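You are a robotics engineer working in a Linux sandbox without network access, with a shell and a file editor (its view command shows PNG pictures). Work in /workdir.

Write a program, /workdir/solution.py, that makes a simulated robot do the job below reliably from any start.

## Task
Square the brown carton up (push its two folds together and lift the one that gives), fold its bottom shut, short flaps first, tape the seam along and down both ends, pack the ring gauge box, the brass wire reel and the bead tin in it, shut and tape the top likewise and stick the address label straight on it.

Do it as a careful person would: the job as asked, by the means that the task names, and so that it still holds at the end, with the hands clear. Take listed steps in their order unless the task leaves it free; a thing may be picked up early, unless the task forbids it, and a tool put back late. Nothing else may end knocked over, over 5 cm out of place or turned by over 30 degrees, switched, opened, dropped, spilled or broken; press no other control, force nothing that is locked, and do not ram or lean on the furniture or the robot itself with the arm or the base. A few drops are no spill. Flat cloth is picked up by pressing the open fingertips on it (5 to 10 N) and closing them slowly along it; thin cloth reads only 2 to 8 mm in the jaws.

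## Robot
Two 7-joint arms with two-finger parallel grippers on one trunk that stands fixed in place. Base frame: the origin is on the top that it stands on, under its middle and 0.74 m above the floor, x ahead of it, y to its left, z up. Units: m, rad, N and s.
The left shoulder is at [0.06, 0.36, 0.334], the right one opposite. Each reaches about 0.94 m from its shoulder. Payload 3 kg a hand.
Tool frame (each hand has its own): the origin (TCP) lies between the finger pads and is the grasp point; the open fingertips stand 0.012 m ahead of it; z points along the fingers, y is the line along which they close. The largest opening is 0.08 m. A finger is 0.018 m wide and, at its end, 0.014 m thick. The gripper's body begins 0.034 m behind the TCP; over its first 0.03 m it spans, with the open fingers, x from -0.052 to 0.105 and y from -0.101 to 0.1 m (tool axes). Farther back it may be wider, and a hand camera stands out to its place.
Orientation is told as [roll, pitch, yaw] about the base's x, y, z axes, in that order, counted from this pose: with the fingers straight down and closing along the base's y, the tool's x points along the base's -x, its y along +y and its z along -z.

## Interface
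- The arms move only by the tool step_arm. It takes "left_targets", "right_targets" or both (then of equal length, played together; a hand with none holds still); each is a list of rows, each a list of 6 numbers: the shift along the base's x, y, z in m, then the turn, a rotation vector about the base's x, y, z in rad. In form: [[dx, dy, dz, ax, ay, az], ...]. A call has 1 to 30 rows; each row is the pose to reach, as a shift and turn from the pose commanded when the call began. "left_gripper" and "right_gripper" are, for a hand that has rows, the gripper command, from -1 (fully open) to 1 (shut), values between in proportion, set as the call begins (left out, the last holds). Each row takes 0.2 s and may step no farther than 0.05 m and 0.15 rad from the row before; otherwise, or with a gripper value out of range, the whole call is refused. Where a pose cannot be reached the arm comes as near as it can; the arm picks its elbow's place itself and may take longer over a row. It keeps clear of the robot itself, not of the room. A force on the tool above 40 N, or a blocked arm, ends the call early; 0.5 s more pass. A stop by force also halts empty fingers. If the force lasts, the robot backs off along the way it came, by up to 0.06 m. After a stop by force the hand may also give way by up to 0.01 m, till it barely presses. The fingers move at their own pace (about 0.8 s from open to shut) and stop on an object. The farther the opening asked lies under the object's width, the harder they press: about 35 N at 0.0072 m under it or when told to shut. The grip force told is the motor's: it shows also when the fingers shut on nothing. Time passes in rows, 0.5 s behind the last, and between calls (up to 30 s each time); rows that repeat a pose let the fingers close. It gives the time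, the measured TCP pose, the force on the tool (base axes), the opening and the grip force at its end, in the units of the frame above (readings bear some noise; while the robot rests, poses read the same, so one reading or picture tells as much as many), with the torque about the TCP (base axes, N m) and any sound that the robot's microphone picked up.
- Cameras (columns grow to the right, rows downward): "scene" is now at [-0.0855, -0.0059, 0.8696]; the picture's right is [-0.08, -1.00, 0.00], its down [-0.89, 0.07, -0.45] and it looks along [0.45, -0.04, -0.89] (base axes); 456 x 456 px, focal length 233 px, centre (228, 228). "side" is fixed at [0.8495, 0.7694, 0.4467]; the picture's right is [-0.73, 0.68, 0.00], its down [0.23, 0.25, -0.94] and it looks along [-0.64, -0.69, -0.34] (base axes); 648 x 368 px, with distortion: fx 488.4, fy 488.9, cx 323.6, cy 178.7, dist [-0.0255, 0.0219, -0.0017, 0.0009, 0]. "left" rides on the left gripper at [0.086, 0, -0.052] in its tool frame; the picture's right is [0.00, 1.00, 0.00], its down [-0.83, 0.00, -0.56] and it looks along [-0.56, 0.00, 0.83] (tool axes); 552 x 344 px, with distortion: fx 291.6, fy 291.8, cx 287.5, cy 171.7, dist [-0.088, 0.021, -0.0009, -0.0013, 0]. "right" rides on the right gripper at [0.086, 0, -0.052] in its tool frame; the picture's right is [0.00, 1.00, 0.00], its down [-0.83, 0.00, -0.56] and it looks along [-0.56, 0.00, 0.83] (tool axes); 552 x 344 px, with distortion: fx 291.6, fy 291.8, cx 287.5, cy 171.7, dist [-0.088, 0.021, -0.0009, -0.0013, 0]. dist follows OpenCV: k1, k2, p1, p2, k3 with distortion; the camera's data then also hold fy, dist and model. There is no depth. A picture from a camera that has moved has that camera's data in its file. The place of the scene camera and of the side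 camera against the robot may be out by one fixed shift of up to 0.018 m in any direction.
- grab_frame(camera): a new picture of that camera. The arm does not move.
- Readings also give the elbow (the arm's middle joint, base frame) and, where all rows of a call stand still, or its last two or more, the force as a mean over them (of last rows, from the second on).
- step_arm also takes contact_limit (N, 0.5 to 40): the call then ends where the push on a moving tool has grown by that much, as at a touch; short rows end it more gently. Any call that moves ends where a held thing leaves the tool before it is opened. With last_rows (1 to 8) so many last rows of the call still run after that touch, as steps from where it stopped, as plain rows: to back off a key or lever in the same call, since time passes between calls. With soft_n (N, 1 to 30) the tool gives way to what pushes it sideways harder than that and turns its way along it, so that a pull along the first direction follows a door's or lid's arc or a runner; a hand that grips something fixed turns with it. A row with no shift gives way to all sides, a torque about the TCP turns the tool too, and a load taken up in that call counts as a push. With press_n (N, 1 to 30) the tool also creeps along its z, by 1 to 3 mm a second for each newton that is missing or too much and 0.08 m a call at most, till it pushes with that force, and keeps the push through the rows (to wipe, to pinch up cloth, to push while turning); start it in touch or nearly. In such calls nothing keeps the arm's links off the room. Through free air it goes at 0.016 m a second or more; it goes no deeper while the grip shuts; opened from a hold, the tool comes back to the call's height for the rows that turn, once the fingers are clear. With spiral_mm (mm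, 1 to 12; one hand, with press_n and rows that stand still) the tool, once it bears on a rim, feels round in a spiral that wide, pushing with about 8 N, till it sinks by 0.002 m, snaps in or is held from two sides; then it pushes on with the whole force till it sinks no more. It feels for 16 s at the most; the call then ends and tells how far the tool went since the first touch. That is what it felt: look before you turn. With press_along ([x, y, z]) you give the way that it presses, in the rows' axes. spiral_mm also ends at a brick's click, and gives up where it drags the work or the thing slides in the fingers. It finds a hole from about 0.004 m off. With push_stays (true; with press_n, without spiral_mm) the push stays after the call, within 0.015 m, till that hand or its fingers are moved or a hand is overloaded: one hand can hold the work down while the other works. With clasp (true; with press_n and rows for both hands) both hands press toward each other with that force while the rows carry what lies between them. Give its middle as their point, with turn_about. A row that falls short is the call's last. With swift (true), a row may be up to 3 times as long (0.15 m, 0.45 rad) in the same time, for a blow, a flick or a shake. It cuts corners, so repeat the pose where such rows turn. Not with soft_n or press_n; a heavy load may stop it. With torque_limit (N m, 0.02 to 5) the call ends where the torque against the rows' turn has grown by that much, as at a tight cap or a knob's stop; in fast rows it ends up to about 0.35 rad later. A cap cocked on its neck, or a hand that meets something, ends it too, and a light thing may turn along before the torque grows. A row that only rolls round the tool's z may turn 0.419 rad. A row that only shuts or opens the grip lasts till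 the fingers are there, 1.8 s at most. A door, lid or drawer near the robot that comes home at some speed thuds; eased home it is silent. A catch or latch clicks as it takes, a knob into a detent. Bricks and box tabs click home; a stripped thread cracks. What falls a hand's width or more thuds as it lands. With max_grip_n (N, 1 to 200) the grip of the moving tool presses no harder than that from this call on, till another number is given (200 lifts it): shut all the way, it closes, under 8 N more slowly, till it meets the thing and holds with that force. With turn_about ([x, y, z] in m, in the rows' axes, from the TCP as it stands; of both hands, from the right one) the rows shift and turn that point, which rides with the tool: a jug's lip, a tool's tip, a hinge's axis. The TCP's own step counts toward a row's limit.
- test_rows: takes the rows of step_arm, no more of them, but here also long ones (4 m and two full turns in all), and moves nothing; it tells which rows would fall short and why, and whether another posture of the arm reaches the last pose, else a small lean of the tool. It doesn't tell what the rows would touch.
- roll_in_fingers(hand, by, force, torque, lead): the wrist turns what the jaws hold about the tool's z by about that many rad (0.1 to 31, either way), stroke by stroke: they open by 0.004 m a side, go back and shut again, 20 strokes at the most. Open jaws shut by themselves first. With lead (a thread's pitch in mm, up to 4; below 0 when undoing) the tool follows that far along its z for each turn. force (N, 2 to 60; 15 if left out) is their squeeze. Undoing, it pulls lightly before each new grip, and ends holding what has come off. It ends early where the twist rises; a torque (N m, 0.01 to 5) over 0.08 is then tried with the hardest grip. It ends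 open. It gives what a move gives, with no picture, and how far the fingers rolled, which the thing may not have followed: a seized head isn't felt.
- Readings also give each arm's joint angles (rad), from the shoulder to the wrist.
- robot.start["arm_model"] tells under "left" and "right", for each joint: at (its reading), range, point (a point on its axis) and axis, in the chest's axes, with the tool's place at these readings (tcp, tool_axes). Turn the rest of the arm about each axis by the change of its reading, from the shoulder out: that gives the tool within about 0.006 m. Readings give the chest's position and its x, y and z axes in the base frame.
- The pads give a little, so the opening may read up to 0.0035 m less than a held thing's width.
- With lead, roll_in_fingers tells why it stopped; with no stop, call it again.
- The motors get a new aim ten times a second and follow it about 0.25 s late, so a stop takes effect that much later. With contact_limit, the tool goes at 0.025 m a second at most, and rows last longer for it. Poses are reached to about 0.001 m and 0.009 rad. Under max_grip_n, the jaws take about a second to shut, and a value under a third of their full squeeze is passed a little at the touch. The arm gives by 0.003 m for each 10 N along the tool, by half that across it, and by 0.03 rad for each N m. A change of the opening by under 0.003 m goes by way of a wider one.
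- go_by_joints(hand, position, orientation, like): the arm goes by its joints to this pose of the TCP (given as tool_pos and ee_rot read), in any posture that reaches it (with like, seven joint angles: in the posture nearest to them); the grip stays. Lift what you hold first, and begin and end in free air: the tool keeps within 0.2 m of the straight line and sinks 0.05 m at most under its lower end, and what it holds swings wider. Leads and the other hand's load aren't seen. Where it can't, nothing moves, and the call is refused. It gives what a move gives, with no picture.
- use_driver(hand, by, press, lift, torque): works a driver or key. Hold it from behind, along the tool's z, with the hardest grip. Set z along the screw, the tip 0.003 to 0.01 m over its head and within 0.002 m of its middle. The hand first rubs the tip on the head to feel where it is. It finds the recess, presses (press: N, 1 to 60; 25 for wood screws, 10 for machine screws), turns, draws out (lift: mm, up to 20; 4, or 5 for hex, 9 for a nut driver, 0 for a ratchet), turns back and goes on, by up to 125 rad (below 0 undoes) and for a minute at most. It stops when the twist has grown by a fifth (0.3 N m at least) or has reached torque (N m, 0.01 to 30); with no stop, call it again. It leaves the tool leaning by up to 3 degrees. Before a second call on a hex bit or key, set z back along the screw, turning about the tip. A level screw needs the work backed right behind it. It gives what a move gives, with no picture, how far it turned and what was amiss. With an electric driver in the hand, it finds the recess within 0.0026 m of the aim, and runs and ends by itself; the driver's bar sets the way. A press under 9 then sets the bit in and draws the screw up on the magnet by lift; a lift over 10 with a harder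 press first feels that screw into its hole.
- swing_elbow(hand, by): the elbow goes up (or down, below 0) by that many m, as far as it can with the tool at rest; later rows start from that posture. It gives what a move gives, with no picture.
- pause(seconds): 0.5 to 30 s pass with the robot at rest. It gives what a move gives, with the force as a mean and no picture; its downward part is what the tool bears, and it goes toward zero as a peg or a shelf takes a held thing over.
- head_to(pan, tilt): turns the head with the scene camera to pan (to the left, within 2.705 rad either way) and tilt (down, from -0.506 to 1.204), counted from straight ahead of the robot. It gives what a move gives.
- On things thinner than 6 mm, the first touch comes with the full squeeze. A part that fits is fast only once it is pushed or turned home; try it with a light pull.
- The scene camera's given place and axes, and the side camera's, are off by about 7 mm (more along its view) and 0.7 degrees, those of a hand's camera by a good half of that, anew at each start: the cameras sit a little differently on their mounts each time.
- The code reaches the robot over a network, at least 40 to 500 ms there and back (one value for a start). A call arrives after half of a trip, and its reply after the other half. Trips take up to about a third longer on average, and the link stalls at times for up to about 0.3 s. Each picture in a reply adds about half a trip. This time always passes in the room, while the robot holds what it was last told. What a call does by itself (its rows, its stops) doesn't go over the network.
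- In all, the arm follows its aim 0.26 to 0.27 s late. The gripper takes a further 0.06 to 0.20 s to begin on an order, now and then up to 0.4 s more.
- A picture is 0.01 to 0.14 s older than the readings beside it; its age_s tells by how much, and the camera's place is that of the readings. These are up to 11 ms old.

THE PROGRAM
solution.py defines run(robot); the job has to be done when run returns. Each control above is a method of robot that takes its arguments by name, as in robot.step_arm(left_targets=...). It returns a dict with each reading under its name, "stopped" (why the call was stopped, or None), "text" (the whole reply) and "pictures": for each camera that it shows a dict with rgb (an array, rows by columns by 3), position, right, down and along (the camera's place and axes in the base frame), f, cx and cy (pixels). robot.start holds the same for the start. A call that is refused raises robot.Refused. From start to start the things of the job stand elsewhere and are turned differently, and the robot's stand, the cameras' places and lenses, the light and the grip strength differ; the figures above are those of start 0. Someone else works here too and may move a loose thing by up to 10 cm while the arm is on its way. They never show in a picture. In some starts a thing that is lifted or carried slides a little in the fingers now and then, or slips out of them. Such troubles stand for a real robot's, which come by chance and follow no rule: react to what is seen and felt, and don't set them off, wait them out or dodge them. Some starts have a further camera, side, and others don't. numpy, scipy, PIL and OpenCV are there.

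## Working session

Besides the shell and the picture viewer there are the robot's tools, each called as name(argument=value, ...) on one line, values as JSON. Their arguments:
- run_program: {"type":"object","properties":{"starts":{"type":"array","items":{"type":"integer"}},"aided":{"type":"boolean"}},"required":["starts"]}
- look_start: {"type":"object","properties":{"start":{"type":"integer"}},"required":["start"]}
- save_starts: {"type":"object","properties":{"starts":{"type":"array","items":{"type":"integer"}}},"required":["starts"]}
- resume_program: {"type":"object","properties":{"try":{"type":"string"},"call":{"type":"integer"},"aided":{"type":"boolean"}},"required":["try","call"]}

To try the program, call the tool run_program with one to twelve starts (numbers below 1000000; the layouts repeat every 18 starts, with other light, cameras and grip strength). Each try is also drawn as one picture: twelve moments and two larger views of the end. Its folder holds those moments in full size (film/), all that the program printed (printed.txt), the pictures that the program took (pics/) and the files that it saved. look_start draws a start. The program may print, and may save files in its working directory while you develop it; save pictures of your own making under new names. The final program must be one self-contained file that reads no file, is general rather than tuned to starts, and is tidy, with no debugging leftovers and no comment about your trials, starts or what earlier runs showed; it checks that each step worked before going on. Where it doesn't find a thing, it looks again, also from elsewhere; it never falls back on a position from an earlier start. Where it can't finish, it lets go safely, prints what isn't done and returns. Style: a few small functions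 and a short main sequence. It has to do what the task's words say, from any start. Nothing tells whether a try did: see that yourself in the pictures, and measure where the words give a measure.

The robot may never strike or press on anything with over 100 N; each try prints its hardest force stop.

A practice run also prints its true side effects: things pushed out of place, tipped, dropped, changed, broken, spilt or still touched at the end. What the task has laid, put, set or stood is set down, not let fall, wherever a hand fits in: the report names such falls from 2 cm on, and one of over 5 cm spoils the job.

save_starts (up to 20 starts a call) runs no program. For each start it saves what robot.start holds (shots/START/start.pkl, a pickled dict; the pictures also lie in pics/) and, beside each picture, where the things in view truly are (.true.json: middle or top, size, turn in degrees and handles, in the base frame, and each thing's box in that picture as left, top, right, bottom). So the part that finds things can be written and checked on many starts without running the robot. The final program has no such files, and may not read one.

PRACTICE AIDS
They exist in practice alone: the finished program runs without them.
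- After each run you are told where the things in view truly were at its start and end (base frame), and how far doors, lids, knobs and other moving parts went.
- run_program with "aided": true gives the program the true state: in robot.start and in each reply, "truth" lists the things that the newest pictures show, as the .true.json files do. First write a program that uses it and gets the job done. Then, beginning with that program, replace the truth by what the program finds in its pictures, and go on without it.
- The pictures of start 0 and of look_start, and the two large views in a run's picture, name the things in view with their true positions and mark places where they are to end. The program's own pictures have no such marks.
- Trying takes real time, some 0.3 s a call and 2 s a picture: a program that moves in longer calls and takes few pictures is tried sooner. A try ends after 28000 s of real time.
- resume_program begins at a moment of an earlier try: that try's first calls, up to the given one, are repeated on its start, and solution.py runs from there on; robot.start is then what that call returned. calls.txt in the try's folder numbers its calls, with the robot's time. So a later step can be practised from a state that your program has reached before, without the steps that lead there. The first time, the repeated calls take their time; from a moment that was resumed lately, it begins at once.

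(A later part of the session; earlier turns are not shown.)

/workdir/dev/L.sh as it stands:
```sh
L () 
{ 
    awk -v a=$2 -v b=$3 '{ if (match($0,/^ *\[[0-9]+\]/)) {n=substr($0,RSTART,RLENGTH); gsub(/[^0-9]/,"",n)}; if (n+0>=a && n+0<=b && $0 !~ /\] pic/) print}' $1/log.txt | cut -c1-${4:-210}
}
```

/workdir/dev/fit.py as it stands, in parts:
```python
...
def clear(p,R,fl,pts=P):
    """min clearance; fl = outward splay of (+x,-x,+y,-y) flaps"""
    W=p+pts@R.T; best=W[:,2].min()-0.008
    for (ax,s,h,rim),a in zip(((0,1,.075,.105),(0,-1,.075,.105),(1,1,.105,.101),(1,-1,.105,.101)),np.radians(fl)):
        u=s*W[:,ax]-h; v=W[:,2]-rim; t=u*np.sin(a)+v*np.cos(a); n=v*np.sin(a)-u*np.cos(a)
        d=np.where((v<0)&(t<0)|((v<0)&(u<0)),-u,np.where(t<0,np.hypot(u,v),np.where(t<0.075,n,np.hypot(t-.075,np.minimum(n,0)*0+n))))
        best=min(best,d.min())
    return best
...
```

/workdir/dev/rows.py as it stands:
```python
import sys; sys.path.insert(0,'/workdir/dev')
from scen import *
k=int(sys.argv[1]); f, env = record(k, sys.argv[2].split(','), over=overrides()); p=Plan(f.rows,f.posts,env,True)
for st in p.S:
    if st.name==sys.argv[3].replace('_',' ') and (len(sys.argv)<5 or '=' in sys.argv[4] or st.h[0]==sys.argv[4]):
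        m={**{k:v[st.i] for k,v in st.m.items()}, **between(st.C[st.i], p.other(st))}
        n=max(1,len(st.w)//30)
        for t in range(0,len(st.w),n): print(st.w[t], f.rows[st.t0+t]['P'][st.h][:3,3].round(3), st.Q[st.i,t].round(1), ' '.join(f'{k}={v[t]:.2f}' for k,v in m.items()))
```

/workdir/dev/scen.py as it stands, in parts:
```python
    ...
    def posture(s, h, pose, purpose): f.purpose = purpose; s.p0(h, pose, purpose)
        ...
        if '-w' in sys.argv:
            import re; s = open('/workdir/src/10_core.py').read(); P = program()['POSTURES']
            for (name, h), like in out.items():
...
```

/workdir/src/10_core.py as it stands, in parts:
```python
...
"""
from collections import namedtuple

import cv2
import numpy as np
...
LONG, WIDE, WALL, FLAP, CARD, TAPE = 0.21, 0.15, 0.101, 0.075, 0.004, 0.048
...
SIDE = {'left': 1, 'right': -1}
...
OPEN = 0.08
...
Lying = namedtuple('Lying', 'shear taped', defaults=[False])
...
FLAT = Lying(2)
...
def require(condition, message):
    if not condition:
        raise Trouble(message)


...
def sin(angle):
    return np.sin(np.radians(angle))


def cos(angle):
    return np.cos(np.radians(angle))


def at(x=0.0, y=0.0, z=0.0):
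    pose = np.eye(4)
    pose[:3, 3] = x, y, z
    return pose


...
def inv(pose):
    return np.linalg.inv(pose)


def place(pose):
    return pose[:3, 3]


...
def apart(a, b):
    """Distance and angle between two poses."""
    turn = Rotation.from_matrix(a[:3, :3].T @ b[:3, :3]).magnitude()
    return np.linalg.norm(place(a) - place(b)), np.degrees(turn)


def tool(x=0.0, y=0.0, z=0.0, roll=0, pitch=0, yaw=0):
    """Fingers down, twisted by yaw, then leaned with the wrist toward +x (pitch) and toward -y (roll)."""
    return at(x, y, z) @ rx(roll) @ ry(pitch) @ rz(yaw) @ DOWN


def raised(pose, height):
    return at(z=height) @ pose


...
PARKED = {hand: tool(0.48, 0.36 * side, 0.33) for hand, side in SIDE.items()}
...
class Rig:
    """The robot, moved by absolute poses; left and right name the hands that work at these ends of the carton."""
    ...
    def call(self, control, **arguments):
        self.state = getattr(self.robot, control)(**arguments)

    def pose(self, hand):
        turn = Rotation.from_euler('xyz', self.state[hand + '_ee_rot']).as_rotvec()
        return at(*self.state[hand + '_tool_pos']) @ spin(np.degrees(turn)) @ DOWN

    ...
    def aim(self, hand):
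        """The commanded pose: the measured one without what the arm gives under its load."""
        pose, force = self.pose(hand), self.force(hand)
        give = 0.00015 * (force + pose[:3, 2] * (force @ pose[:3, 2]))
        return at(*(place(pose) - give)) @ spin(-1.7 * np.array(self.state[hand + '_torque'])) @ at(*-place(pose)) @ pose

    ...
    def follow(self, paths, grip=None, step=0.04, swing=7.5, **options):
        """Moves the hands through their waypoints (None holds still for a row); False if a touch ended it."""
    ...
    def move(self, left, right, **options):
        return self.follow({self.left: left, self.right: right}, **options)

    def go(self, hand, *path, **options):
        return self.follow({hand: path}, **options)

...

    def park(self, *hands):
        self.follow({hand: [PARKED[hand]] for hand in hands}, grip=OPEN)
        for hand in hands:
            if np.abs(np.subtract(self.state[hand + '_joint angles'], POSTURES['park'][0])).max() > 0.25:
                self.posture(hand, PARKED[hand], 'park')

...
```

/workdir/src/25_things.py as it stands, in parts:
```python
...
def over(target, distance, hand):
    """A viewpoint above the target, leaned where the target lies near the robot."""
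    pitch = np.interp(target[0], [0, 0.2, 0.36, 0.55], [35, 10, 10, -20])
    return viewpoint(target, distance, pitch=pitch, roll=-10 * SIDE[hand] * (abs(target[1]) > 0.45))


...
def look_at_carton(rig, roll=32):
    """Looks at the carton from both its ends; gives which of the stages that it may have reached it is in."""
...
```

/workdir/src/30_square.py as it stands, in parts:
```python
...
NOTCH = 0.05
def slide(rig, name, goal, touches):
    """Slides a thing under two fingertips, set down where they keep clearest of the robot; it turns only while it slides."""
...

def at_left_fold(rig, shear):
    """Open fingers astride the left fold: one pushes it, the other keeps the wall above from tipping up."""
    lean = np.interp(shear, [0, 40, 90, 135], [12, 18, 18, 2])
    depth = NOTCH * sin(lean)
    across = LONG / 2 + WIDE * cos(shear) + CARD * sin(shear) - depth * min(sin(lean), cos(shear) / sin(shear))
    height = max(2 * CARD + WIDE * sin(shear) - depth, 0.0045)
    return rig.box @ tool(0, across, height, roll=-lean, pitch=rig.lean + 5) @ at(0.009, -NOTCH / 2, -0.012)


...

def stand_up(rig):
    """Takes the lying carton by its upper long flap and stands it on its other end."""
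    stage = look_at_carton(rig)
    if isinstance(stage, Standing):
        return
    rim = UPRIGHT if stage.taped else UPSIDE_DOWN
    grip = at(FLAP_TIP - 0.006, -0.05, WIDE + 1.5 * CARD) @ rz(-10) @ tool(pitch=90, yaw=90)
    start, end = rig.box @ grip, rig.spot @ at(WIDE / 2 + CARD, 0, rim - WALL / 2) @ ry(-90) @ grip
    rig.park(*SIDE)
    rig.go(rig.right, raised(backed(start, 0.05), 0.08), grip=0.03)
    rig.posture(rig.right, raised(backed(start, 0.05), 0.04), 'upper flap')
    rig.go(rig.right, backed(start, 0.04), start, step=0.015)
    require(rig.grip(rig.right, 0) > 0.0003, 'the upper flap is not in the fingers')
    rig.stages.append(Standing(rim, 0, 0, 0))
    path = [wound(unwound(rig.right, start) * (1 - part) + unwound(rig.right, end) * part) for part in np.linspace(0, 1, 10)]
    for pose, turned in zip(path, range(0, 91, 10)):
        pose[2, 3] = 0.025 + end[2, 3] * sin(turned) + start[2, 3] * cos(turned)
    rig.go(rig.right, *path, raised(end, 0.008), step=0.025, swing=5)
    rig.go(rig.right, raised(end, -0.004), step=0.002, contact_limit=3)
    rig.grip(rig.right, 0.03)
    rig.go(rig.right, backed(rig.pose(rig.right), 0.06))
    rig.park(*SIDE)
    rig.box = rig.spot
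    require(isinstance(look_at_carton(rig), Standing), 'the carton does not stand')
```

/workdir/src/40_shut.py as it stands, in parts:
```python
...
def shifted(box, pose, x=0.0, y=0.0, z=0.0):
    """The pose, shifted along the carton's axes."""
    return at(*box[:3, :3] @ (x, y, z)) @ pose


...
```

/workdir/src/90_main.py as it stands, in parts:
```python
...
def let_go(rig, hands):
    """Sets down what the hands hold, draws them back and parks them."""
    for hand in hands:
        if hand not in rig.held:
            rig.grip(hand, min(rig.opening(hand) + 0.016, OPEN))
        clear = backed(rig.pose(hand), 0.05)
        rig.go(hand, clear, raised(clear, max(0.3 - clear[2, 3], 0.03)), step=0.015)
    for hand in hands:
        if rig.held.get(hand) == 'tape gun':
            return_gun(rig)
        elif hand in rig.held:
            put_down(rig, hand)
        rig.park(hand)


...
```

```bash
cd /workdir; python - <<'E'
s=open('src/30_square.py').read()
a=s.index('def at_left_fold'); b=s.index('def stand_up')
new='''def against_left_fold(rig, shear):
    across = LONG / 2 + WIDE * cos(shear) + CARD * sin(shear) + 0.014
    return rig.box @ tool(0, across, max(0.018, WIDE * sin(shear) + 0.011 - shear / 8000), pitch=rig.lean + 7)


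def astride_left_fold(rig, shear):
    """One finger pushes the fold, the other keeps the wall above from tipping up."""
    lean = np.interp(shear, [90, 135], [18, 2])
    depth = NOTCH * sin(lean)
    across = LONG / 2 + WIDE * cos(shear) + CARD * sin(shear) - depth * min(sin(lean), cos(shear) / sin(shear))
    height = 2 * CARD + WIDE * sin(shear) - depth
    return rig.box @ tool(0, across, height, roll=-lean, pitch=rig.lean + 5) @ at(0.009, -NOTCH / 2, -0.012)


def against_right_fold(rig, shear):
    """Shut fingers as a stop; the hand leans and draws back as the wall comes up."""
    lean = np.clip(shear - 45, 0, 28)
    across = min(-CARD * sin(shear), 0.079 * cos(shear) / sin(shear) - 0.016) - LONG / 2
    return rig.box @ tool(0, across, 0.0023 + 0.018 * sin(lean), roll=lean, yaw=90) @ at(0.009, 0, -0.012)


def come_down(rig, left, right, opening):
    """Sets the hands down just outside these poses at the two folds."""
    left, right = shifted(rig.box, left, y=0.012), shifted(rig.box, right, y=-0.012)
    rig.move([raised(left, 0.12)], [raised(right, 0.15)], grip={rig.left: opening, rig.right: 0})
    rig.posture(rig.left, raised(left, 0.12), 'left fold')
    rig.posture(rig.right, raised(right, 0.15), 'right fold')
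    rig.move([raised(left, 0.015)], [raised(right, 0.015)])
    rig.move([raised(left, 0.006)], [raised(right, 0.006)], step=0.004, contact_limit=8)
    rig.move([left], [right], step=0.001, contact_limit=6)
    require(apart(rig.pose(rig.right), right)[0] < 0.006, 'the fingers do not come down beside the folds')


def follow_folds(rig, at_left_fold, shears):
    rig.move([at_left_fold(rig, shear) for shear in shears], [against_right_fold(rig, shear) for shear in shears])


def give_way(rig):
    """Pushes the folds of the flat carton together and lifts the left one, which then gives."""
    left, right = against_left_fold(rig, FLAT.shear), against_right_fold(rig, FLAT.shear)
    come_down(rig, left, right, 0)
    rig.move([None] * 12, [None], clasp=True, press_n=20)
    rig.box = rig.box @ at(y=place(inv(rig.box) @ (rig.pose(rig.left) + rig.pose(rig.right) - left - right))[1] / 2)
    for shears, force in ((range(2, 15, 2), 20), (range(14, 27, 2), 10)):
        path = [against_left_fold(rig, shear) for shear in shears]
        offset = at(*(place(rig.aim(rig.left)) - place(path[0]))[:2])
        rig.move([offset @ pose for pose in path], [None], clasp=True, press_n=force)
    follow_folds(rig, against_left_fold, [*range(29, 72, 3), *[72] * 12, *range(67, 21, -5)])
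    rig.move(*[[shifted(rig.box, rig.pose(hand), 0, 0.01 * side, 0.1)] for hand, side in ((rig.left, 1), (rig.right, -1))])


def push_open(rig, first):
    """Opens the walls well past square, so that they spring back to square."""
    come_down(rig, astride_left_fold(rig, first), against_right_fold(rig, first), NOTCH)
    follow_folds(rig, astride_left_fold, range(first, 111, 3))
    rig.go(rig.right, rig.box @ tool(0.02, -0.2, 0.08, roll=20, yaw=90), rig.box @ tool(0.12, -0.27, 0.2, yaw=45))
    rig.go(rig.left, *[astride_left_fold(rig, shear) for shear in range(113, 138, 3)], None)
    rig.call('pause', seconds=15)
    rig.go(rig.left, *[astride_left_fold(rig, shear) for shear in range(131, 79, -3)])
    rig.go(rig.left, raised(rig.pose(rig.left), 0.06))
    rig.park(*SIDE)


def square_up(rig):
    shear = FLAT.shear if rig.stages == [FLAT] else look_at_carton(rig).shear
    rig.stages = [Lying(shear) for shear in (FLAT.shear, 15, 30, 45, 60, 75, 90)]
    if shear < 30:
        rig.box = slide(rig, 'flat carton', rig.bed, (rig.right, tool(0, 0.03, 0.023, yaw=90)))
        give_way(rig)
    if shear < 90:
        push_open(rig, max(shear, 30) - 7)
    require(look_at_carton(rig).shear == 90, 'the walls do not stand square')


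'''
open('src/30_square.py','w').write(s[:a]+new+s[b:])
E
cd dev; python scen.py 0,13 square,stand; cd ..; python dev/mk.py survey stand see_give_way see_push_open
```

```text
0 right fold R [-0.6 1.1 1.6 2.6 -1.3 1.2 0.6] jump=2.7
0 park R [-0.0 -0.4 0.0 2.5 0.0 1.0 -0.0] jump=3.2
0 total 0.3
13 park R [-0.1 -0.4 0.1 2.5 0.0 1.0 -0.0] arms=0.044@slide:620
13 park L [-0.0 -0.4 0.0 2.5 0.0 1.0 -0.0] arms=0.044@slide:620
13 right fold R [-0.6 1.1 1.6 2.6 -1.3 1.2 0.6] jump=2.7
13 park R [-0.0 -0.4 0.0 2.5 0.0 1.0 -0.0] jump=3.2
13 total 1.9
```

run_program(starts=[7], aided=true)

```text
start 7: the program ran to its end; ended at 153 s after 94 calls; force stops 0; side effects: none; picture: runs/051_start7/film.png
truly, at the start (base frame, m): brown carton middle [0.254, 0.135, 0.002], turned 90.0 degrees; ring gauge box middle [0.279, -0.278, 0.019], turned -148.0 degrees; brown carton inside top [0.299, 0.135, 0.079], turned 90.0 degrees; brass wire reel middle [0.27, -0.184, 0.017], turned -148.0 degrees; bead tin middle [0.197, -0.229, 0.018], turned -148.0 degrees; address label middle [0.08, -0.13, 0.075], turned 90.0 degrees; brown carton front bottom flap middle [0.343, 0.135, 0.002], turned to 0.0 degrees (shut 90.0, open 0.0); brown carton left bottom flap middle [0.339, 0.105, 0.008], turned to 0.0 degrees (shut 90.0, open 0.0); brown carton back bottom flap middle [0.343, 0.285, 0.011], turned to 0.0 degrees (shut 90.0, open 0.0); brown carton left wall middle [0.254, 0.105, 0.008], turned to 2.0 degrees (shut 90.0, open 0.0)
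truly, at the end (base frame, m): brown carton middle [0.274, 0.069, 0.002], turned 80.0 degrees; ring gauge box middle [0.279, -0.278, 0.019], turned -148.0 degrees; brown carton inside top [0.318, 0.061, 0.079], turned 80.0 degrees; brass wire reel middle [0.27, -0.184, 0.017], turned -148.0 degrees; bead tin middle [0.197, -0.229, 0.018], turned -148.0 degrees; address label middle [0.08, -0.13, 0.075], turned 90.0 degrees; brown carton left bottom flap middle [0.347, -0.008, 0.066], turned to 0.1 degrees (shut 90.0, open 0.0); brown carton left wall middle [0.263, 0.006, 0.066], turned to 54.8 degrees (shut 90.0, open 0.0); picking tray middle [0.255, -0.24, 0.006], turned -148.0 degrees; brown carton left top flap middle [0.179, 0.021, 0.066], turned to 0.2 degrees (shut 90.0, open 0.0); brown carton front bottom flap middle [0.361, 0.054, 0.002], turned to 0.2 degrees (shut 90.0, open 0.0); brown carton back bottom flap middle [0.376, 0.139, 0.128], turned to 0.0 degrees (shut 90.0, open 0.0); brown carton back wall middle [0.288, 0.154, 0.128], turned to 125.2 degrees (shut 90.0, open 0.0); label feeder middle [0.054, -0.13, 0.038], turned 90.0 degrees; brown carton front top flap middle [0.186, 0.084, 0.002], turned to 0.1 degrees (shut 90.0, open 0.0); brown carton back top flap middle [0.201, 0.169, 0.128], turned to 0.0 degrees (shut 90.0, open 0.0)
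truly, parts that move: brown carton front bottom flap turns from 90 (shut) to 0 (open) degrees: 0 at the start, 0 to 0.2 on the way, 0.2 at the end; brown carton left bottom flap turns from 90 (shut) to 0 (open) degrees: 0 at the start, 0 to 0.1 on the way, 0.1 at the end; brown carton back bottom flap turns from 90 (shut) to 0 (open) degrees: 0 at the start, 0 to 0 on the way, 0 at the end; brown carton left wall turns from 90 (shut) to 0 (open) degrees: 2 at the start, 2 to 105.3 on the way, 54.8 at the end; brown carton back wall turns from 90 (shut) to 0 (open) degrees: 178 at the start, 74.7 to 178 on the way, 125.2 at the end; brown carton back top flap turns from 90 (shut) to 0 (open) degrees: 0 at the start, 0 to 0 on the way, 0 at the end; brown carton left top flap turns from 90 (shut) to 0 (open) degrees: 0 at the start, 0 to 0.2 on the way, 0.2 at the end; brown carton front top flap turns from 90 (shut) to 0 (open) degrees: 0 at the start, 0 to 0.1 on the way, 0.1 at the end
survey@0 square@5 !! [57] square_up: the right hand fell short
!! [59] letting go: the right hand fell short
!! [63] letting go: the right hand fell short
!! [65] letting go: the right hand fell short
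!! [66] square_up: the left hand fell short
!! [68] letting go: the right hand fell short
!! [72] letting go: the right hand fell short
!! [74] letting go: the right hand fell short
!! [75] square_up: the left hand fell short
!! [77] letting go: the right hand fell short
!! [81] letting go: the right hand fell short
!! [83] letting go: the right hand fell short
!! [84] square_up: the left hand fell short
!! [86] letting go: the right hand fell short
!! [90] letting go: the right hand fell short
!! [92] letting go: the right hand fell short
FAILED at call 92: Trouble('gave up') require:35 <- run:86
   [94] final backb=0 backt=0 backW=125 frontb=0 frontt=0 leftb=0 leftt=0 leftW=55 tin/-148 ([0.274, 0.069, 0.002], 80.0, 0) ([0.318, 0.061, 0.079], 80.0)
```

```bash
cd /workdir/runs; . ../dev/L.sh; L 051_start7 28 68 230 | sed 's/back[bt]=-\?[0-9]* //g; s/front[bt]=-\?[0-9]* //g; s/left[bt]=-\?[0-9]* //g; s/right[bt]=-\?[0-9]* //g; s/tin\/-148//' | cut -c1-200
```

```text
      backW=178 leftW=2  ([0.28, 0.137, 0.002], 81.0, 0) ([0.324, 0.13, 0.079], 81.0)
[29] st12 L p=[0.3219 0.4025 0.0177] F=[3.4 20.0 0.6] T=[0.2 0.0 -0.1] o=0.0 q=[-0.3 0.3 0.1 2.8 -0.3 0.6 0.0]  
[29] st12 R p=[0.2624 0.0265 0.0143] F=[-4.0 -21.4 5.3] T=[-0.2 0.0 -0.0] o=0.0 q=[-0.3 1.1 1.2 2.4 -1.6 1.0 0.6]  
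      backW=178 leftW=2  ([0.28, 0.138, 0.002], 81.0, 0) ([0.324, 0.131, 0.079], 81.0)
[31] st7 L p=[0.3216 0.399 0.0459] F=[1.5 19.3 2.5] T=[0.1 -0.0 -0.1] o=0.0 q=[-0.3 0.2 0.2 2.8 -0.3 0.7 -0.0]  
[31] st7 R p=[0.2624 0.0263 0.0142] F=[-1.3 -19.8 5.5] T=[-0.1 -0.0 -0.0] o=0.0 q=[-0.3 1.1 1.2 2.4 -1.6 1.0 0.6]  
      backW=167 leftW=13  ([0.28, 0.139, 0.002], 81.0, 0) ([0.324, 0.132, 0.079], 81.0)
[33] st7 L p=[0.3192 0.3902 0.0746] F=[0.9 6.7 1.7] T=[0.1 0.0 -0.0] o=0.0 q=[-0.3 0.0 0.2 2.8 -0.2 0.7 -0.1]  
[33] st7 R p=[0.2622 0.026 0.0141] F=[-1.4 -7.5 1.9] T=[-0.0 0.0 -0.0] o=0.0 q=[-0.3 1.1 1.2 2.4 -1.6 1.0 0.6]  
      backW=156 leftW=24  ([0.28, 0.139, 0.002], 81.0, 0) ([0.324, 0.132, 0.079], 81.0)
[35] st30 L p=[0.3116 0.3392 0.1293] F=[-0.1 1.7 -0.3] T=[0.0 0.0 -0.0] o=0.0 q=[-0.2 -0.2 0.3 2.9 0.0 0.9 -0.1]  
[35] st30 R p=[0.2617 0.0201 0.0174] F=[-0.4 -1.8 0.6] T=[0.0 0.0 0.0] o=0.0 q=[-0.4 1.1 1.1 2.5 -1.8 0.8 0.7]  
      backW=124 leftW=56  ([0.281, 0.137, 0.002], 81.0, 0) ([0.325, 0.13, 0.079], 81.0)
[37] st7 L p=[0.3204 0.3946 0.0638] F=[0.8 -0.2 -0.3] T=[0.0 -0.0 0.0] o=0.0 q=[-0.3 0.1 0.2 2.8 -0.2 0.7 -0.1]  
[37] st7 R p=[0.2626 0.0239 0.0138] F=[0.3 -0.4 1.1] T=[-0.0 0.0 0.0] o=0.0 q=[-0.3 1.1 1.1 2.4 -1.6 1.0 0.6]  
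      backW=155 leftW=25  ([0.281, 0.137, 0.002], 81.0, 0) ([0.325, 0.13, 0.079], 81.0)
[39] st3 L p=[0.3213 0.4037 0.1643] F=[0.4 0.0 -1.0] T=[-0.0 0.0 0.0] o=0.0 q=[-0.3 -0.3 0.2 2.8 -0.1 1.1 -0.2]  
[39] st3 R p=[0.2606 0.0131 0.1141] F=[0.3 0.0 0.1] T=[0.0 -0.0 0.0] o=0.0 q=[-0.5 1.0 1.4 2.5 -1.3 1.1 0.5]  
      backW=155 leftW=25  ([0.281, 0.137, 0.002], 81.0, 0) ([0.325, 0.13, 0.079], 81.0)
   [41] give_way backW=155 leftW=25  ([0.281, 0.137, 0.002], 81.0, 0) ([0.325, 0.13, 0.079], 81.0)
-- push_open
[42] st3 L p=[0.3141 0.3685 0.1932] F=[0.0 -0.7 0.3] T=[0.0 0.0 0.0] o=0.0504 q=[-0.2 -0.4 0.1 2.8 0.2 1.2 -0.5]  
[42] st3 R p=[0.2618 0.013 0.1642] F=[-0.3 0.3 0.2] T=[-0.0 0.0 0.0] o=0.0 q=[-0.6 1.0 1.6 2.5 -1.2 1.1 0.5]  
      backW=155 leftW=25  ([0.281, 0.137, 0.002], 81.0, 0) ([0.325, 0.13, 0.079], 81.0)
[44] go0 L p=[0.3132 0.3687 0.1929] F=[-0.1 -0.2 0.0] T=[0.0 0.0 0.0] o=0.0504 q=[-0.1 -0.4 -0.1 2.8 0.1 1.2 -0.4]  
      backW=155 leftW=25  ([0.281, 0.137, 0.002], 81.0, 0) ([0.325, 0.13, 0.079], 81.0)
[46] go0 R p=[0.2609 0.012 0.1637] F=[-0.2 -0.5 0.0] T=[0.0 -0.1 0.0] o=0.0 q=[-0.6 1.1 1.6 2.5 -1.2 1.2 0.5]  
      backW=155 leftW=25  ([0.281, 0.137, 0.002], 81.0, 0) ([0.325, 0.13, 0.079], 81.0)
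[48] st4 L p=[0.3128 0.3687 0.0872] F=[-0.1 -0.2 0.5] T=[0.0 0.0 0.0] o=0.0504 q=[-0.0 -0.0 -0.1 2.8 0.2 0.8 -0.5]  
[48] st4 R p=[0.26 0.012 0.0296] F=[-0.2 0.5 0.1] T=[0.0 -0.0 -0.0] o=0.0 q=[-0.4 1.1 1.2 2.5 -1.6 1.0 0.6]  
      backW=155 leftW=25  ([0.281, 0.137, 0.002], 81.0, 0) ([0.325, 0.13, 0.079], 81.0)
[50] st3 L p=[0.3128 0.3677 0.0794] F=[0.3 0.3 -0.8] T=[0.0 -0.0 0.0] o=0.0504 q=[-0.0 0.0 -0.1 2.8 0.2 0.8 -0.5]  
[50] st3 R p=[0.261 0.0119 0.0206] F=[0.3 0.3 0.6] T=[0.0 0.0 0.0] o=0.0 q=[-0.4 1.1 1.2 2.5 -1.6 1.0 0.6]  
      backW=155 leftW=25  ([0.281, 0.137, 0.002], 81.0, 0) ([0.325, 0.13, 0.079], 81.0)
[52] st7 L p=[0.3136 0.3677 0.0723] F=[0.4 -0.2 0.2] T=[0.0 0.0 0.0] o=0.0504 q=[-0.0 0.1 -0.1 2.8 0.2 0.8 -0.5]  
[52] st7 R p=[0.2612 0.0122 0.0144] F=[0.0 0.7 0.9] T=[0.0 0.0 0.0] o=0.0 q=[-0.3 1.1 1.2 2.5 -1.6 1.0 0.6]  
      backW=157 leftW=23  ([0.28, 0.137, 0.002], 81.0, 0) ([0.325, 0.13, 0.079], 81.0)
[54] st30 L p=[0.2839 0.177 0.1614] F=[-0.3 1.8 7.4] T=[-0.1 -0.0 0.0] o=0.0512 q=[0.3 -0.3 0.3 2.8 0.5 1.0 -0.0]  
[54] st30 R p=[0.255 -0.0241 0.017] F=[-1.2 -2.2 -1.3] T=[0.1 0.0 0.0] o=0.0 q=[-0.7 1.2 1.0 2.6 -2.3 0.6 0.9]  
      backW=75 leftW=105  ([0.28, 0.128, 0.002], 81.0, 0) ([0.324, 0.121, 0.079], 81.0)
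[56] st11 R p=[0.3167 -0.1098 0.1452] F=[0.7 -0.3 0.5] T=[0.0 -0.0 0.0] o=0.0 q=[1.6 0.3 -1.0 2.4 -2.4 -0.6 2.1]  right OOR: row 8 (row 8: joint 6 7 at its end (1 is at the shoulder); short by 0.02 m 
      backW=75 leftW=105  ([0.28, 0.128, 0.002], 81.0, 0) ([0.324, 0.121, 0.079], 81.0)
!! [57] square_up: the right hand fell short
-- let_go
[58] st5 R p=[0.3168 -0.11 0.1449] F=[-0.5 1.0 0.2] T=[0.0 0.0 -0.0] o=0.016 q=[1.6 0.3 -1.0 2.4 -2.4 -0.6 2.1]  
[59] st12 R p=[0.3169 -0.1113 0.1491] F=[0.5 -0.9 0.6] T=[0.0 -0.0 0.0] o=0.016 q=[1.6 0.3 -1.1 2.4 -2.4 -0.6 2.1]  right OOR: row 1 (row 1: joint 6 7 at its end (1 is at the shoulder); short by 0.009
!! [59] letting go: the right hand fell short
-- let_go
[60] st5 L p=[0.2841 0.1766 0.1615] F=[-0.7 1.4 0.4] T=[-0.0 -0.0 -0.0] o=0.0673 q=[0.3 -0.3 0.3 2.8 0.5 1.0 -0.0]  
[61] st11 L p=[0.3048 0.1832 0.2981] F=[0.3 0.2 -0.8] T=[-0.0 0.0 -0.0] o=0.0674 q=[0.2 -0.5 0.2 2.6 0.4 1.4 0.1]  
[62] st5 R p=[0.3169 -0.1113 0.149] F=[-0.4 -0.4 -0.9] T=[0.0 -0.0 0.0] o=0.0323 q=[1.6 0.3 -1.1 2.4 -2.4 -0.6 2.1]  
[63] st11 R p=[0.3166 -0.1122 0.1525] F=[0.3 0.6 0.3] T=[-0.0 0.0 0.0] o=0.0323 q=[1.6 0.3 -1.1 2.5 -2.4 -0.6 2.1]  right OOR: row 1 (row 1: joint 6 7 at its end (1 is at the shoulder); short by 0.009
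!! [63] letting go: the right hand fell short
-- let_go
[64] st5 R p=[0.3167 -0.1122 0.1524] F=[0.2 0.3 -0.4] T=[-0.0 0.0 0.0] o=0.048 q=[1.6 0.3 -1.1 2.5 -2.4 -0.6 2.1]  
[65] st11 R p=[0.3165 -0.1143 0.1553] F=[0.2 -0.3 -0.1] T=[-0.0 -0.0 0.0] o=0.048 q=[1.7 0.3 -1.2 2.5 -2.4 -0.6 2.1]  right OOR: row 1 (row 1: joint 6 7 at its end (1 is at the shoulder); short by 0.0
!! [65] letting go: the right hand fell short
-- look_at_carton
[66] st13 L p=[0.3155 0.1879 0.2998] F=[0.1 0.2 0.0] T=[0.0 -0.0 0.0] o=0.0801 q=[0.2 -0.5 0.2 2.6 0.4 1.5 0.0]  right OOR: row 1 (row 1: joint 6 7 at its end (1 is at the shoulder); short by 0.017 m 
[66] st13 R p=[0.3166 -0.1141 0.1555] F=[-0.3 0.3 0.2] T=[0.0 0.0 0.0] o=0.0801 q=[1.7 0.3 -1.2 2.5 -2.4 -0.6 2.1]  right OOR: row 1 (row 1: joint 6 7 at its end (1 is at the shoulder); short by 0.017
!! [66] square_up: the left hand fell short
-- let_go
[67] st5 R p=[0.3166 -0.1141 0.1555] F=[-0.2 -0.2 0.4] T=[0.0 0.0 -0.0] o=0.0801 q=[1.7 0.3 -1.2 2.5 -2.4 -0.6 2.1]  
[68] st11 R p=[0.3152 -0.1157 0.1599] F=[0.4 -0.4 0.4] T=[0.0 0.0 0.0] o=0.0801 q=[1.7 0.2 -1.2 2.5 -2.4 -0.6 2.1]  right OOR: row 1 (row 1: joint 6 7 at its end (1 is at the shoulder); short by 0.008
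!! [68] letting go: the right hand fell short
-- let_go
```

```bash
cd /workdir; python - <<'E'
import re
s=open('src/30_square.py').read()
s=s.replace('''    height = 2 * CARD + WIDE * sin(shear) - depth
''','''    height = 2 * CARD + WIDE * sin(shear) - depth - np.interp(shear, [70, 88, 115, 135], [0, 0.006, 0.004, 0])
''')
s=s.replace('''    lean = np.clip(shear - 45, 0, 28)
    across = min(-CARD * sin(shear), 0.079 * cos(shear) / sin(shear) - 0.016) - LONG / 2
''','''    lean = np.clip(shear - 40, 0, 10)
    across = min(-CARD * sin(shear), 0.066 * cos(shear) / sin(shear) - 0.035) - LONG / 2
''')
s=s.replace("range(first, 111, 3))","range(first, 99, 3))").replace("rig.box @ tool(0.02, -0.2, 0.08, roll=20, yaw=90), rig.box @ tool(0.12, -0.27, 0.2, yaw=45))","rig.box @ tool(0.02, -0.18, 0.08, roll=5, yaw=90), rig.box @ tool(0.14, -0.25, 0.22, yaw=60))").replace("range(113, 138, 3)","range(101, 138, 3)")
open('src/30_square.py','w').write(s)
s=open('src/10_core.py').read()
s=re.sub(r"    'right fold': \(.*","    'right fold': ([0.5, -0.1, 0.6, 2.7, 0.1, 0.6, -0.3], [0, 0, 0, 2, 0, 1, 0]),",s)
s=s.replace('''    def park(self, *hands):
        self.follow({hand: [PARKED[hand]] for hand in hands}, grip=OPEN)
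''','''    def park(self, *hands):
        with suppress(Trouble):
            self.follow({hand: [PARKED[hand]] for hand in hands}, grip=OPEN)
''').replace("from collections import namedtuple\n","from collections import namedtuple\nfrom contextlib import suppress\n")
open('src/10_core.py','w').write(s)
s=open('src/90_main.py').read()
s=s.replace('''        rig.go(hand, clear, raised(clear, max(0.3 - clear[2, 3], 0.03)), step=0.015)
''','''        with suppress(Trouble):
            rig.go(hand, clear, raised(clear, max(0.3 - clear[2, 3], 0.03)), step=0.015)
''')
open('src/90_main.py','w').write(s)
E
cd dev; python scen.py 0,13 square -o; python scen.py 0,13 square -a; cd ..; cat > solution.py <<'E'
import sys,glob
exec(''.join(open(f).read() for f in sorted(glob.glob('/workdir/src/*.py'))))
sys.path.insert(0,'/workdir/dev'); import aid
def run(robot):
    rig=Rig(aid.Spy(robot,57))
    try: let_go(rig,('right','left'))
    except Exception as e: print('EXC',e)
    print(open('log.txt').read())
E
```

```text
left fold left [-0.3, -0.2, 0.2, 2.8, -0.1, 1.0, -0.2]
right fold right [-0.6, 0.9, 1.6, 2.6, -1.2, 1.1, 0.5]
0 right fold R [-0.6 0.9 1.6 2.6 -1.1 1.1 0.5] jump=2.5
0 park R [-0.0 -0.4 0.0 2.5 0.0 1.0 -0.0] jump=3.2
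0 total 0.2
13 park R [-0.1 -0.4 0.1 2.5 0.0 1.0 -0.0] arms=0.044@slide:622
13 park L [-0.0 -0.4 0.0 2.5 0.0 1.0 -0.0] arms=0.044@slide:622
13 right fold R [-0.6 0.9 1.6 2.6 -1.2 1.1 0.5] jump=2.5
13 park R [-0.0 -0.4 0.0 2.5 0.0 1.0 -0.0] jump=3.2
13 total 1.6
0 park L [-0.1 -0.4 0.1 2.5 0.0 1.0 -0.0]
0 park R [-0.1 -0.4 0.1 2.5 0.0 1.0 -0.0]
0 park L [-0.0 -0.4 0.0 2.5 0.0 1.0 -0.0]
0 park R [-0.0 -0.4 0.0 2.5 0.0 1.0 -0.0]
0 left fold L [-0.2 -0.2 0.1 2.8 -0.2 1.0 -0.2]
0 right fold R [0.5 -0.1 0.6 2.7 0.1 0.6 -0.3] sv=0.040@follow_folds:669
0 left fold L [-0.1 -0.3 -0.0 2.8 0.1 1.2 -0.5]
0 right fold R [0.5 -0.1 0.6 2.7 0.1 0.6 -0.3] sv=0.015@push_open:690 err=-0.012@push_open:690
0 park L [-0.0 -0.4 0.0 2.5 0.0 1.0 -0.0]
0 park R [-0.0 -0.4 0.0 2.5 0.0 1.0 -0.0]
0 total 12.8
13 park L [-0.1 -0.4 0.1 2.5 0.0 1.0 -0.0]
13 park R [-0.1 -0.4 0.1 2.5 0.0 1.0 -0.0] arms=0.044@slide:622
13 park L [-0.0 -0.4 0.0 2.5 0.0 1.0 -0.0] arms=0.044@slide:622
13 park R [-0.0 -0.4 0.0 2.5 0.0 1.0 -0.0]
13 left fold L [-0.2 -0.2 0.0 2.8 -0.2 1.0 -0.2]
13 right fold R [0.5 -0.1 0.6 2.7 0.1 0.6 -0.3] sv=0.039@follow_folds:669
13 left fold L [-0.1 -0.3 -0.0 2.8 0.1 1.2 -0.5]
13 right fold R [0.5 -0.1 0.6 2.7 0.1 0.6 -0.3] sv=0.011@push_open:690 err=-0.017@push_open:690
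13 park L [-0.0 -0.4 0.0 2.5 0.0 1.0 -0.0]
13 park R [-0.0 -0.4 0.0 2.5 0.0 1.0 -0.0]
13 total 22.4
```

resume_program(try="051_start7", call=57)

```text
start 7: the program ran to its end; ended at 112 s after 7 calls; force stops 0; side effects: none; picture: runs/052_start7/film.png
truly, at the start (base frame, m): brown carton middle [0.254, 0.135, 0.002], turned 90.0 degrees; ring gauge box middle [0.279, -0.278, 0.019], turned -148.0 degrees; brown carton inside top [0.299, 0.135, 0.079], turned 90.0 degrees; brass wire reel middle [0.27, -0.184, 0.017], turned -148.0 degrees; bead tin middle [0.197, -0.229, 0.018], turned -148.0 degrees; address label middle [0.08, -0.13, 0.075], turned 90.0 degrees; brown carton front bottom flap middle [0.343, 0.135, 0.002], turned to 0.0 degrees (shut 90.0, open 0.0); brown carton left bottom flap middle [0.339, 0.105, 0.008], turned to 0.0 degrees (shut 90.0, open 0.0); brown carton back bottom flap middle [0.343, 0.285, 0.011], turned to 0.0 degrees (shut 90.0, open 0.0); brown carton left wall middle [0.254, 0.105, 0.008], turned to 2.0 degrees (shut 90.0, open 0.0)
truly, at the end (base frame, m): brown carton middle [0.274, 0.071, 0.002], turned 80.0 degrees; ring gauge box middle [0.279, -0.278, 0.019], turned -148.0 degrees; brown carton inside top [0.317, 0.063, 0.079], turned 80.0 degrees; brass wire reel middle [0.27, -0.184, 0.017], turned -148.0 degrees; bead tin middle [0.197, -0.229, 0.018], turned -148.0 degrees; address label middle [0.08, -0.13, 0.075], turned 90.0 degrees; brown carton back bottom flap middle [0.376, 0.141, 0.128], turned to 0.0 degrees (shut 90.0, open 0.0); brown carton back wall middle [0.288, 0.156, 0.128], turned to 125.5 degrees (shut 90.0, open 0.0); brown carton back top flap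 middle [0.201, 0.172, 0.128], turned to 0.0 degrees (shut 90.0, open 0.0); brown carton right top flap middle [0.216, 0.233, 0.064], turned to -0.0 degrees (shut 90.0, open 0.0); picking tray middle [0.255, -0.24, 0.006], turned -148.0 degrees
truly, parts that move: brown carton front bottom flap turns from 90 (shut) to 0 (open) degrees: 0 at the start, 0 to 0.1 on the way, 0.1 at the end; brown carton left bottom flap turns from 90 (shut) to 0 (open) degrees: 0 at the start, 0 to 0.1 on the way, 0.1 at the end; brown carton back bottom flap turns from 90 (shut) to 0 (open) degrees: 0 at the start, 0 to 0 on the way, 0 at the end; brown carton left wall turns from 90 (shut) to 0 (open) degrees: 2 at the start, 2 to 104.9 on the way, 54.5 at the end; brown carton back wall turns from 90 (shut) to 0 (open) degrees: 178 at the start, 75.1 to 178 on the way, 125.5 at the end; brown carton back top flap turns from 90 (shut) to 0 (open) degrees: 0 at the start, 0 to 0 on the way, 0 at the end; brown carton left top flap turns from 90 (shut) to 0 (open) degrees: 0 at the start, 0 to 0.2 on the way, 0.2 at the end; brown carton front top flap turns from 90 (shut) to 0 (open) degrees: 0 at the start, 0 to 0.1 on the way, 0.1 at the end
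[58] st5 R p=[0.3174 -0.11 0.1454] F=[-0.1 -0.5 -0.4] T=[0.0 -0.0 -0.0] o=0.0159 q=[1.6 0.3 -1.0 2.4 -2.4 -0.6 2.1]  
[59] st12 R p=[0.3171 -0.1112 0.1493] F=[0.4 0.2 -0.4] T=[-0.0 0.0 -0.0] o=0.0159 q=[1.6 0.3 -1.1 2.4 -2.4 -0.6 2.1]  right OOR: row 1 (row 1: joint 6 7 at its end (1 is at the shoulder); short by 0.009 m and 0.0 rad)
[60] st5 L p=[0.2841 0.1765 0.1616] F=[-0.7 0.7 0.2] T=[-0.0 0.0 0.0] o=0.0677 q=[0.3 -0.3 0.3 2.8 0.5 1.0 -0.0]  
[61] st11 L p=[0.305 0.1832 0.298] F=[0.2 0.4 0.0] T=[0.0 0.0 -0.0] o=0.0678 q=[0.2 -0.5 0.2 2.6 0.4 1.4 0.1]  
[62] st9 R p=[0.3209 -0.1189 0.1518] F=[0.2 0.0 -0.5] T=[0.0 0.0 0.0] o=0.0795 q=[1.6 0.3 -1.1 2.5 -2.4 -0.6 2.1]  right OOR: row 1 (row 1: joint 6 7 at its end (1 is at the shoulder); short by 0.03 m and 0.087 rad)
[63] go0 R p=[0.4794 -0.3596 0.3297] F=[-1.0 -0.1 0.0] T=[-0.0 -0.0 0.0] o=0.0795 q=[-0.1 -0.4 0.1 2.5 0.0 1.0 -0.0]  
[64] st7 L p=[0.4801 0.3607 0.3298] F=[-0.3 0.1 -0.7] T=[-0.0 -0.0 0.0] o=0.0799 q=[-0.0 -0.4 0.0 2.5 0.0 1.1 -0.0]
```

```bash
cd /workdir/dev; python rows.py 0 square right_fold | awk 'NR%2==0' | cut -c1-130 | tail -28
```

```text
follow_folds:669 [0.25 0.02 0.02] [ 0.9  0.5 -0.   2.6 -0.8 -0.1  0.3] lim=0.42 sv=0.04 err=-0.00 own=0.18 fore=0.08 pole=0.05 env
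follow_folds:669 [0.25 0.02 0.01] [ 0.7  0.5  0.3  2.5 -0.7  0.2  0.2] lim=0.49 sv=0.07 err=-0.00 own=0.22 fore=0.09 pole=0.06 env
follow_folds:669 [0.25 0.02 0.01] [ 0.7  0.5  0.3  2.5 -0.7  0.2  0.2] lim=0.50 sv=0.07 err=-0.00 own=0.22 fore=0.09 pole=0.06 env
give_way:683 [0.25 0.02 0.08] [ 0.5  0.2  0.6  2.6 -0.4  0.3  0. ] lim=0.40 sv=0.07 err=-0.00 own=0.19 fore=0.09 pole=0.07 env=0.1
come_down:659 [0.25 0.01 0.13] [ 0.3  0.   0.8  2.7 -0.   0.4 -0.2] lim=0.37 sv=0.06 err=-0.00 own=0.17 fore=0.09 pole=0.10 env=0.
come_down:659 [0.25 0.01 0.16] [ 0.3 -0.1  0.8  2.7  0.1  0.6 -0.4] lim=0.37 sv=0.08 err=-0.00 own=0.18 fore=0.09 pole=0.12 env=0.
come_down:661 [0.25 0.01 0.16] [ 0.5 -0.1  0.6  2.7  0.1  0.6 -0.3] lim=0.37 sv=0.09 err=-0.00 own=0.18 fore=0.09 pole=0.12 env=0.
come_down:662 [0.25 0.01 0.1 ] [ 0.5  0.2  0.6  2.7 -0.2  0.4 -0.1] lim=0.37 sv=0.06 err=-0.00 own=0.18 fore=0.10 pole=0.08 env=0.
come_down:662 [0.25 0.01 0.03] [ 0.7  0.4  0.3  2.6 -0.6  0.2  0.2] lim=0.44 sv=0.06 err=-0.00 own=0.21 fore=0.09 pole=0.05 env=0.
come_down:664 [0.25 0.01 0.01] [ 0.7  0.4  0.2  2.6 -0.6  0.2  0.2] lim=0.46 sv=0.06 err=-0.00 own=0.21 fore=0.09 pole=0.05 env=0.
follow_folds:669 [0.25 0.02 0.01] [ 0.7  0.4  0.3  2.5 -0.6  0.2  0.2] lim=0.49 sv=0.07 err=-0.00 own=0.22 fore=0.09 pole=0.06 env
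follow_folds:669 [0.25 0.02 0.02] [ 0.9  0.5 -0.   2.6 -0.8 -0.1  0.3] lim=0.42 sv=0.04 err=-0.00 own=0.18 fore=0.08 pole=0.05 env
follow_folds:669 [0.25 0.01 0.02] [ 1.   0.4 -0.1  2.6 -0.8 -0.1  0.3] lim=0.39 sv=0.04 err=-0.00 own=0.17 fore=0.08 pole=0.05 env
follow_folds:669 [ 0.24 -0.02  0.02] [ 1.1  0.4 -0.2  2.7 -0.8 -0.2  0.3] lim=0.31 sv=0.04 err=-0.00 own=0.15 fore=0.08 pole=0.04 
push_open:690 [ 0.26 -0.04  0.08] [ 0.1  0.2  0.7  2.8 -0.5  0.1 -0. ] lim=0.21 sv=0.03 err=-0.01 own=0.12 fore=0.10 pole=0.08 env
push_open:690 [ 0.3  -0.08  0.14] [-0.2 -0.3  1.1  2.8  0.6  0.4 -0.7] lim=0.21 sv=0.06 err=-0.00 own=0.08 fore=0.09 pole=0.15 env
push_open:690 [ 0.34 -0.12  0.19] [-0.2 -0.5  1.   2.8  0.6  0.7 -0.7] lim=0.26 sv=0.11 err=-0.00 own=0.10 fore=0.09 pole=0.15 env
push_open:691 [ 0.36 -0.14  0.22] [-0.2 -0.5  0.9  2.7  0.6  0.8 -0.6] lim=0.31 sv=0.12 err=-0.00 own=0.12 fore=0.09 pole=0.14 env
push_open:691 [ 0.36 -0.14  0.22] [-0.2 -0.5  0.9  2.7  0.6  0.8 -0.6] lim=0.31 sv=0.12 err=-0.00 own=0.12 fore=0.09 pole=0.14 env
push_open:691 [ 0.36 -0.14  0.22] [-0.2 -0.5  0.9  2.7  0.6  0.8 -0.6] lim=0.31 sv=0.12 err=-0.00 own=0.12 fore=0.09 pole=0.14 env
push_open:693 [ 0.36 -0.14  0.22] [-0.2 -0.5  0.9  2.7  0.6  0.8 -0.6] lim=0.31 sv=0.12 err=-0.00 own=0.12 fore=0.09 pole=0.14 env
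push_open:693 [ 0.36 -0.14  0.22] [-0.2 -0.5  0.9  2.7  0.6  0.8 -0.6] lim=0.31 sv=0.12 err=-0.00 own=0.12 fore=0.09 pole=0.14 env
push_open:693 [ 0.36 -0.14  0.22] [-0.2 -0.5  0.9  2.7  0.6  0.8 -0.6] lim=0.31 sv=0.12 err=-0.00 own=0.12 fore=0.09 pole=0.14 env
push_open:694 [ 0.36 -0.14  0.22] [-0.2 -0.5  0.9  2.7  0.6  0.8 -0.6] lim=0.31 sv=0.12 err=-0.00 own=0.12 fore=0.09 pole=0.14 env
park:269 [ 0.4  -0.2   0.25] [-0.3 -0.6  0.8  2.7  0.5  0.9 -0.6] lim=0.33 sv=0.14 err=-0.00 own=0.14 fore=0.09 pole=0.12 env=0.29
park:269 [ 0.43 -0.27  0.28] [-0.5 -0.6  0.7  2.6  0.5  1.  -0.5] lim=0.39 sv=0.14 err=-0.00 own=0.16 fore=0.09 pole=0.11 env=0.29
park:269 [ 0.46 -0.33  0.31] [-0.7 -0.5  0.7  2.5  0.4  1.1 -0.4] lim=0.50 sv=0.14 err=-0.00 own=0.20 fore=0.09 pole=0.12 env=0.29
park:272 [ 0.48 -0.36  0.33] [-0.7 -0.5  0.7  2.5  0.3  1.1 -0.3] lim=0.57 sv=0.14 err=-0.00 own=0.21 fore=0.09 pole=0.14 env=0.29
```

```bash
cd /workdir; python - <<'E'
import re
s=open('src/30_square.py').read()
a=s.index('def against_right_fold'); b=s.index('def come_down')
s=s[:a]+'''def against_right_fold(rig, shear):
    """Shut fingers as a stop; as the wall comes up, the hand draws back and its body takes over."""
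    across = min(-CARD * sin(shear), 0.056 * cos(shear) / sin(shear) - 0.046) - LONG / 2
    return rig.box @ tool(0, across - 0.009, 0.0143, yaw=90)


'''+s[b:]
s=s.replace("rig.box @ tool(0.02, -0.18, 0.08, roll=5, yaw=90), rig.box @ tool(0.14, -0.25, 0.22, yaw=60))","rig.box @ tool(0.03, -0.185, 0.07, yaw=90), rig.box @ tool(0.16, -0.25, 0.22, yaw=60))").replace("range(first, 99, 3))","range(first, 96, 3))").replace("range(101, 138, 3)","range(98, 138, 3)")
open('src/30_square.py','w').write(s)
s=open('src/10_core.py').read()
s=re.sub(r"    'right fold': \(.*","    'right fold': ([0.8, -0.1, 0.3, 2.7, 0.0, 0.6, -0.3], [0, 0, 0, 2, 0, 1, 0]),",s)
open('src/10_core.py','w').write(s)
E
cd dev; python scen.py 0,13 square; cd ..; python dev/mk.py survey stand see_push_open
```

```text
0 total 0.5
13 park R [-0.1 -0.4 0.1 2.5 0.0 1.0 -0.0] arms=0.044@slide:622
13 park L [-0.0 -0.4 0.0 2.5 0.0 1.0 -0.0] arms=0.044@slide:622
13 total 2.1
```

run_program(starts=[7], aided=true)

```text
start 7: the program ran to its end; ended at 160 s after 79 calls; force stops 0; side effects: none; picture: runs/053_start7/film.png
truly, at the start (base frame, m): brown carton middle [0.254, 0.135, 0.002], turned 90.0 degrees; ring gauge box middle [0.279, -0.278, 0.019], turned -148.0 degrees; brown carton inside top [0.299, 0.135, 0.079], turned 90.0 degrees; brass wire reel middle [0.27, -0.184, 0.017], turned -148.0 degrees; bead tin middle [0.197, -0.229, 0.018], turned -148.0 degrees; address label middle [0.08, -0.13, 0.075], turned 90.0 degrees; brown carton front bottom flap middle [0.343, 0.135, 0.002], turned to 0.0 degrees (shut 90.0, open 0.0); brown carton left bottom flap middle [0.339, 0.105, 0.008], turned to 0.0 degrees (shut 90.0, open 0.0); brown carton back bottom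 flap middle [0.343, 0.285, 0.011], turned to 0.0 degrees (shut 90.0, open 0.0); brown carton left wall middle [0.254, 0.105, 0.008], turned to 2.0 degrees (shut 90.0, open 0.0)
truly, at the end (base frame, m): brown carton middle [0.358, 0.101, 0.127], turned 78.0 degrees; ring gauge box middle [0.279, -0.278, 0.019], turned -148.0 degrees; brown carton inside top [0.283, 0.118, 0.171], turned 78.0 degrees; brass wire reel middle [0.27, -0.184, 0.017], turned -148.0 degrees; bead tin middle [0.197, -0.229, 0.018], turned -148.0 degrees; address label middle [0.08, -0.13, 0.075], turned 90.0 degrees; brown carton front bottom flap middle [0.358, 0.101, 0.215], turned to 0.1 degrees (shut 90.0, open 0.0); brown carton right bottom flap middle [0.309, 0.231, 0.211], turned to -0.0 degrees (shut 90.0, open 0.0); brown carton left bottom flap middle [0.263, 0.022, 0.211], turned to 0.0 degrees (shut 90.0, open 0.0); brown carton right wall middle [0.309, 0.231, 0.127], turned to 82.8 degrees (shut 90.0, open 0.0); brown carton left wall middle [0.263, 0.022, 0.127], turned to 82.8 degrees (shut 90.0, open 0.0); brown carton back bottom flap middle [0.213, 0.152, 0.215], turned to 0.0 degrees (shut 90.0, open 0.0); brown carton right top flap middle [0.309, 0.231, 0.042], turned to -0.0 degrees (shut 90.0, open 0.0); brown carton back wall middle [0.213, 0.152, 0.127], turned to 97.2 degrees (shut 90.0, open 0.0); brown carton front top flap middle [0.358, 0.101, 0.038], turned to 0.5 degrees (shut 90.0, open 0.0); brown carton left top flap middle [0.263, 0.022, 0.042], turned to 0.2 degrees (shut 90.0, open 0.0)
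truly, parts that move: brown carton front bottom flap turns from 90 (shut) to 0 (open) degrees: 0 at the start, 0 to 0.1 on the way, 0.1 at the end; brown carton left bottom flap turns from 90 (shut) to 0 (open) degrees: 0 at the start, 0 to 0 on the way, 0 at the end; brown carton back bottom flap turns from 90 (shut) to 0 (open) degrees: 0 at the start, -1.9 to 0 on the way, 0 at the end; brown carton left wall turns from 90 (shut) to 0 (open) degrees: 2 at the start, 2 to 135 on the way, 82.8 at the end; brown carton back wall turns from 90 (shut) to 0 (open) degrees: 178 at the start, 45 to 178 on the way, 97.2 at the end; brown carton back top flap turns from 90 (shut) to 0 (open) degrees: 0 at the start, 0 to 0 on the way, 0 at the end; brown carton left top flap turns from 90 (shut) to 0 (open) degrees: 0 at the start, 0 to 0.2 on the way, 0.2 at the end; brown carton front top flap turns from 90 (shut) to 0 (open) degrees: 0 at the start, 0 to 0.5 on the way, 0.5 at the end
survey@0 square@5 stand@59 == end at call 77
   [79] final backb=0 backW=97 frontb=0 frontt=0 leftb=0 leftt=0 leftW=83 rightb=-0 rightt=-0 rightW=83 tin/-148 ([0.358, 0.101, 0.127], 78.0, 90) ([0.283, 0.118, 0.171], 78.0)
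```

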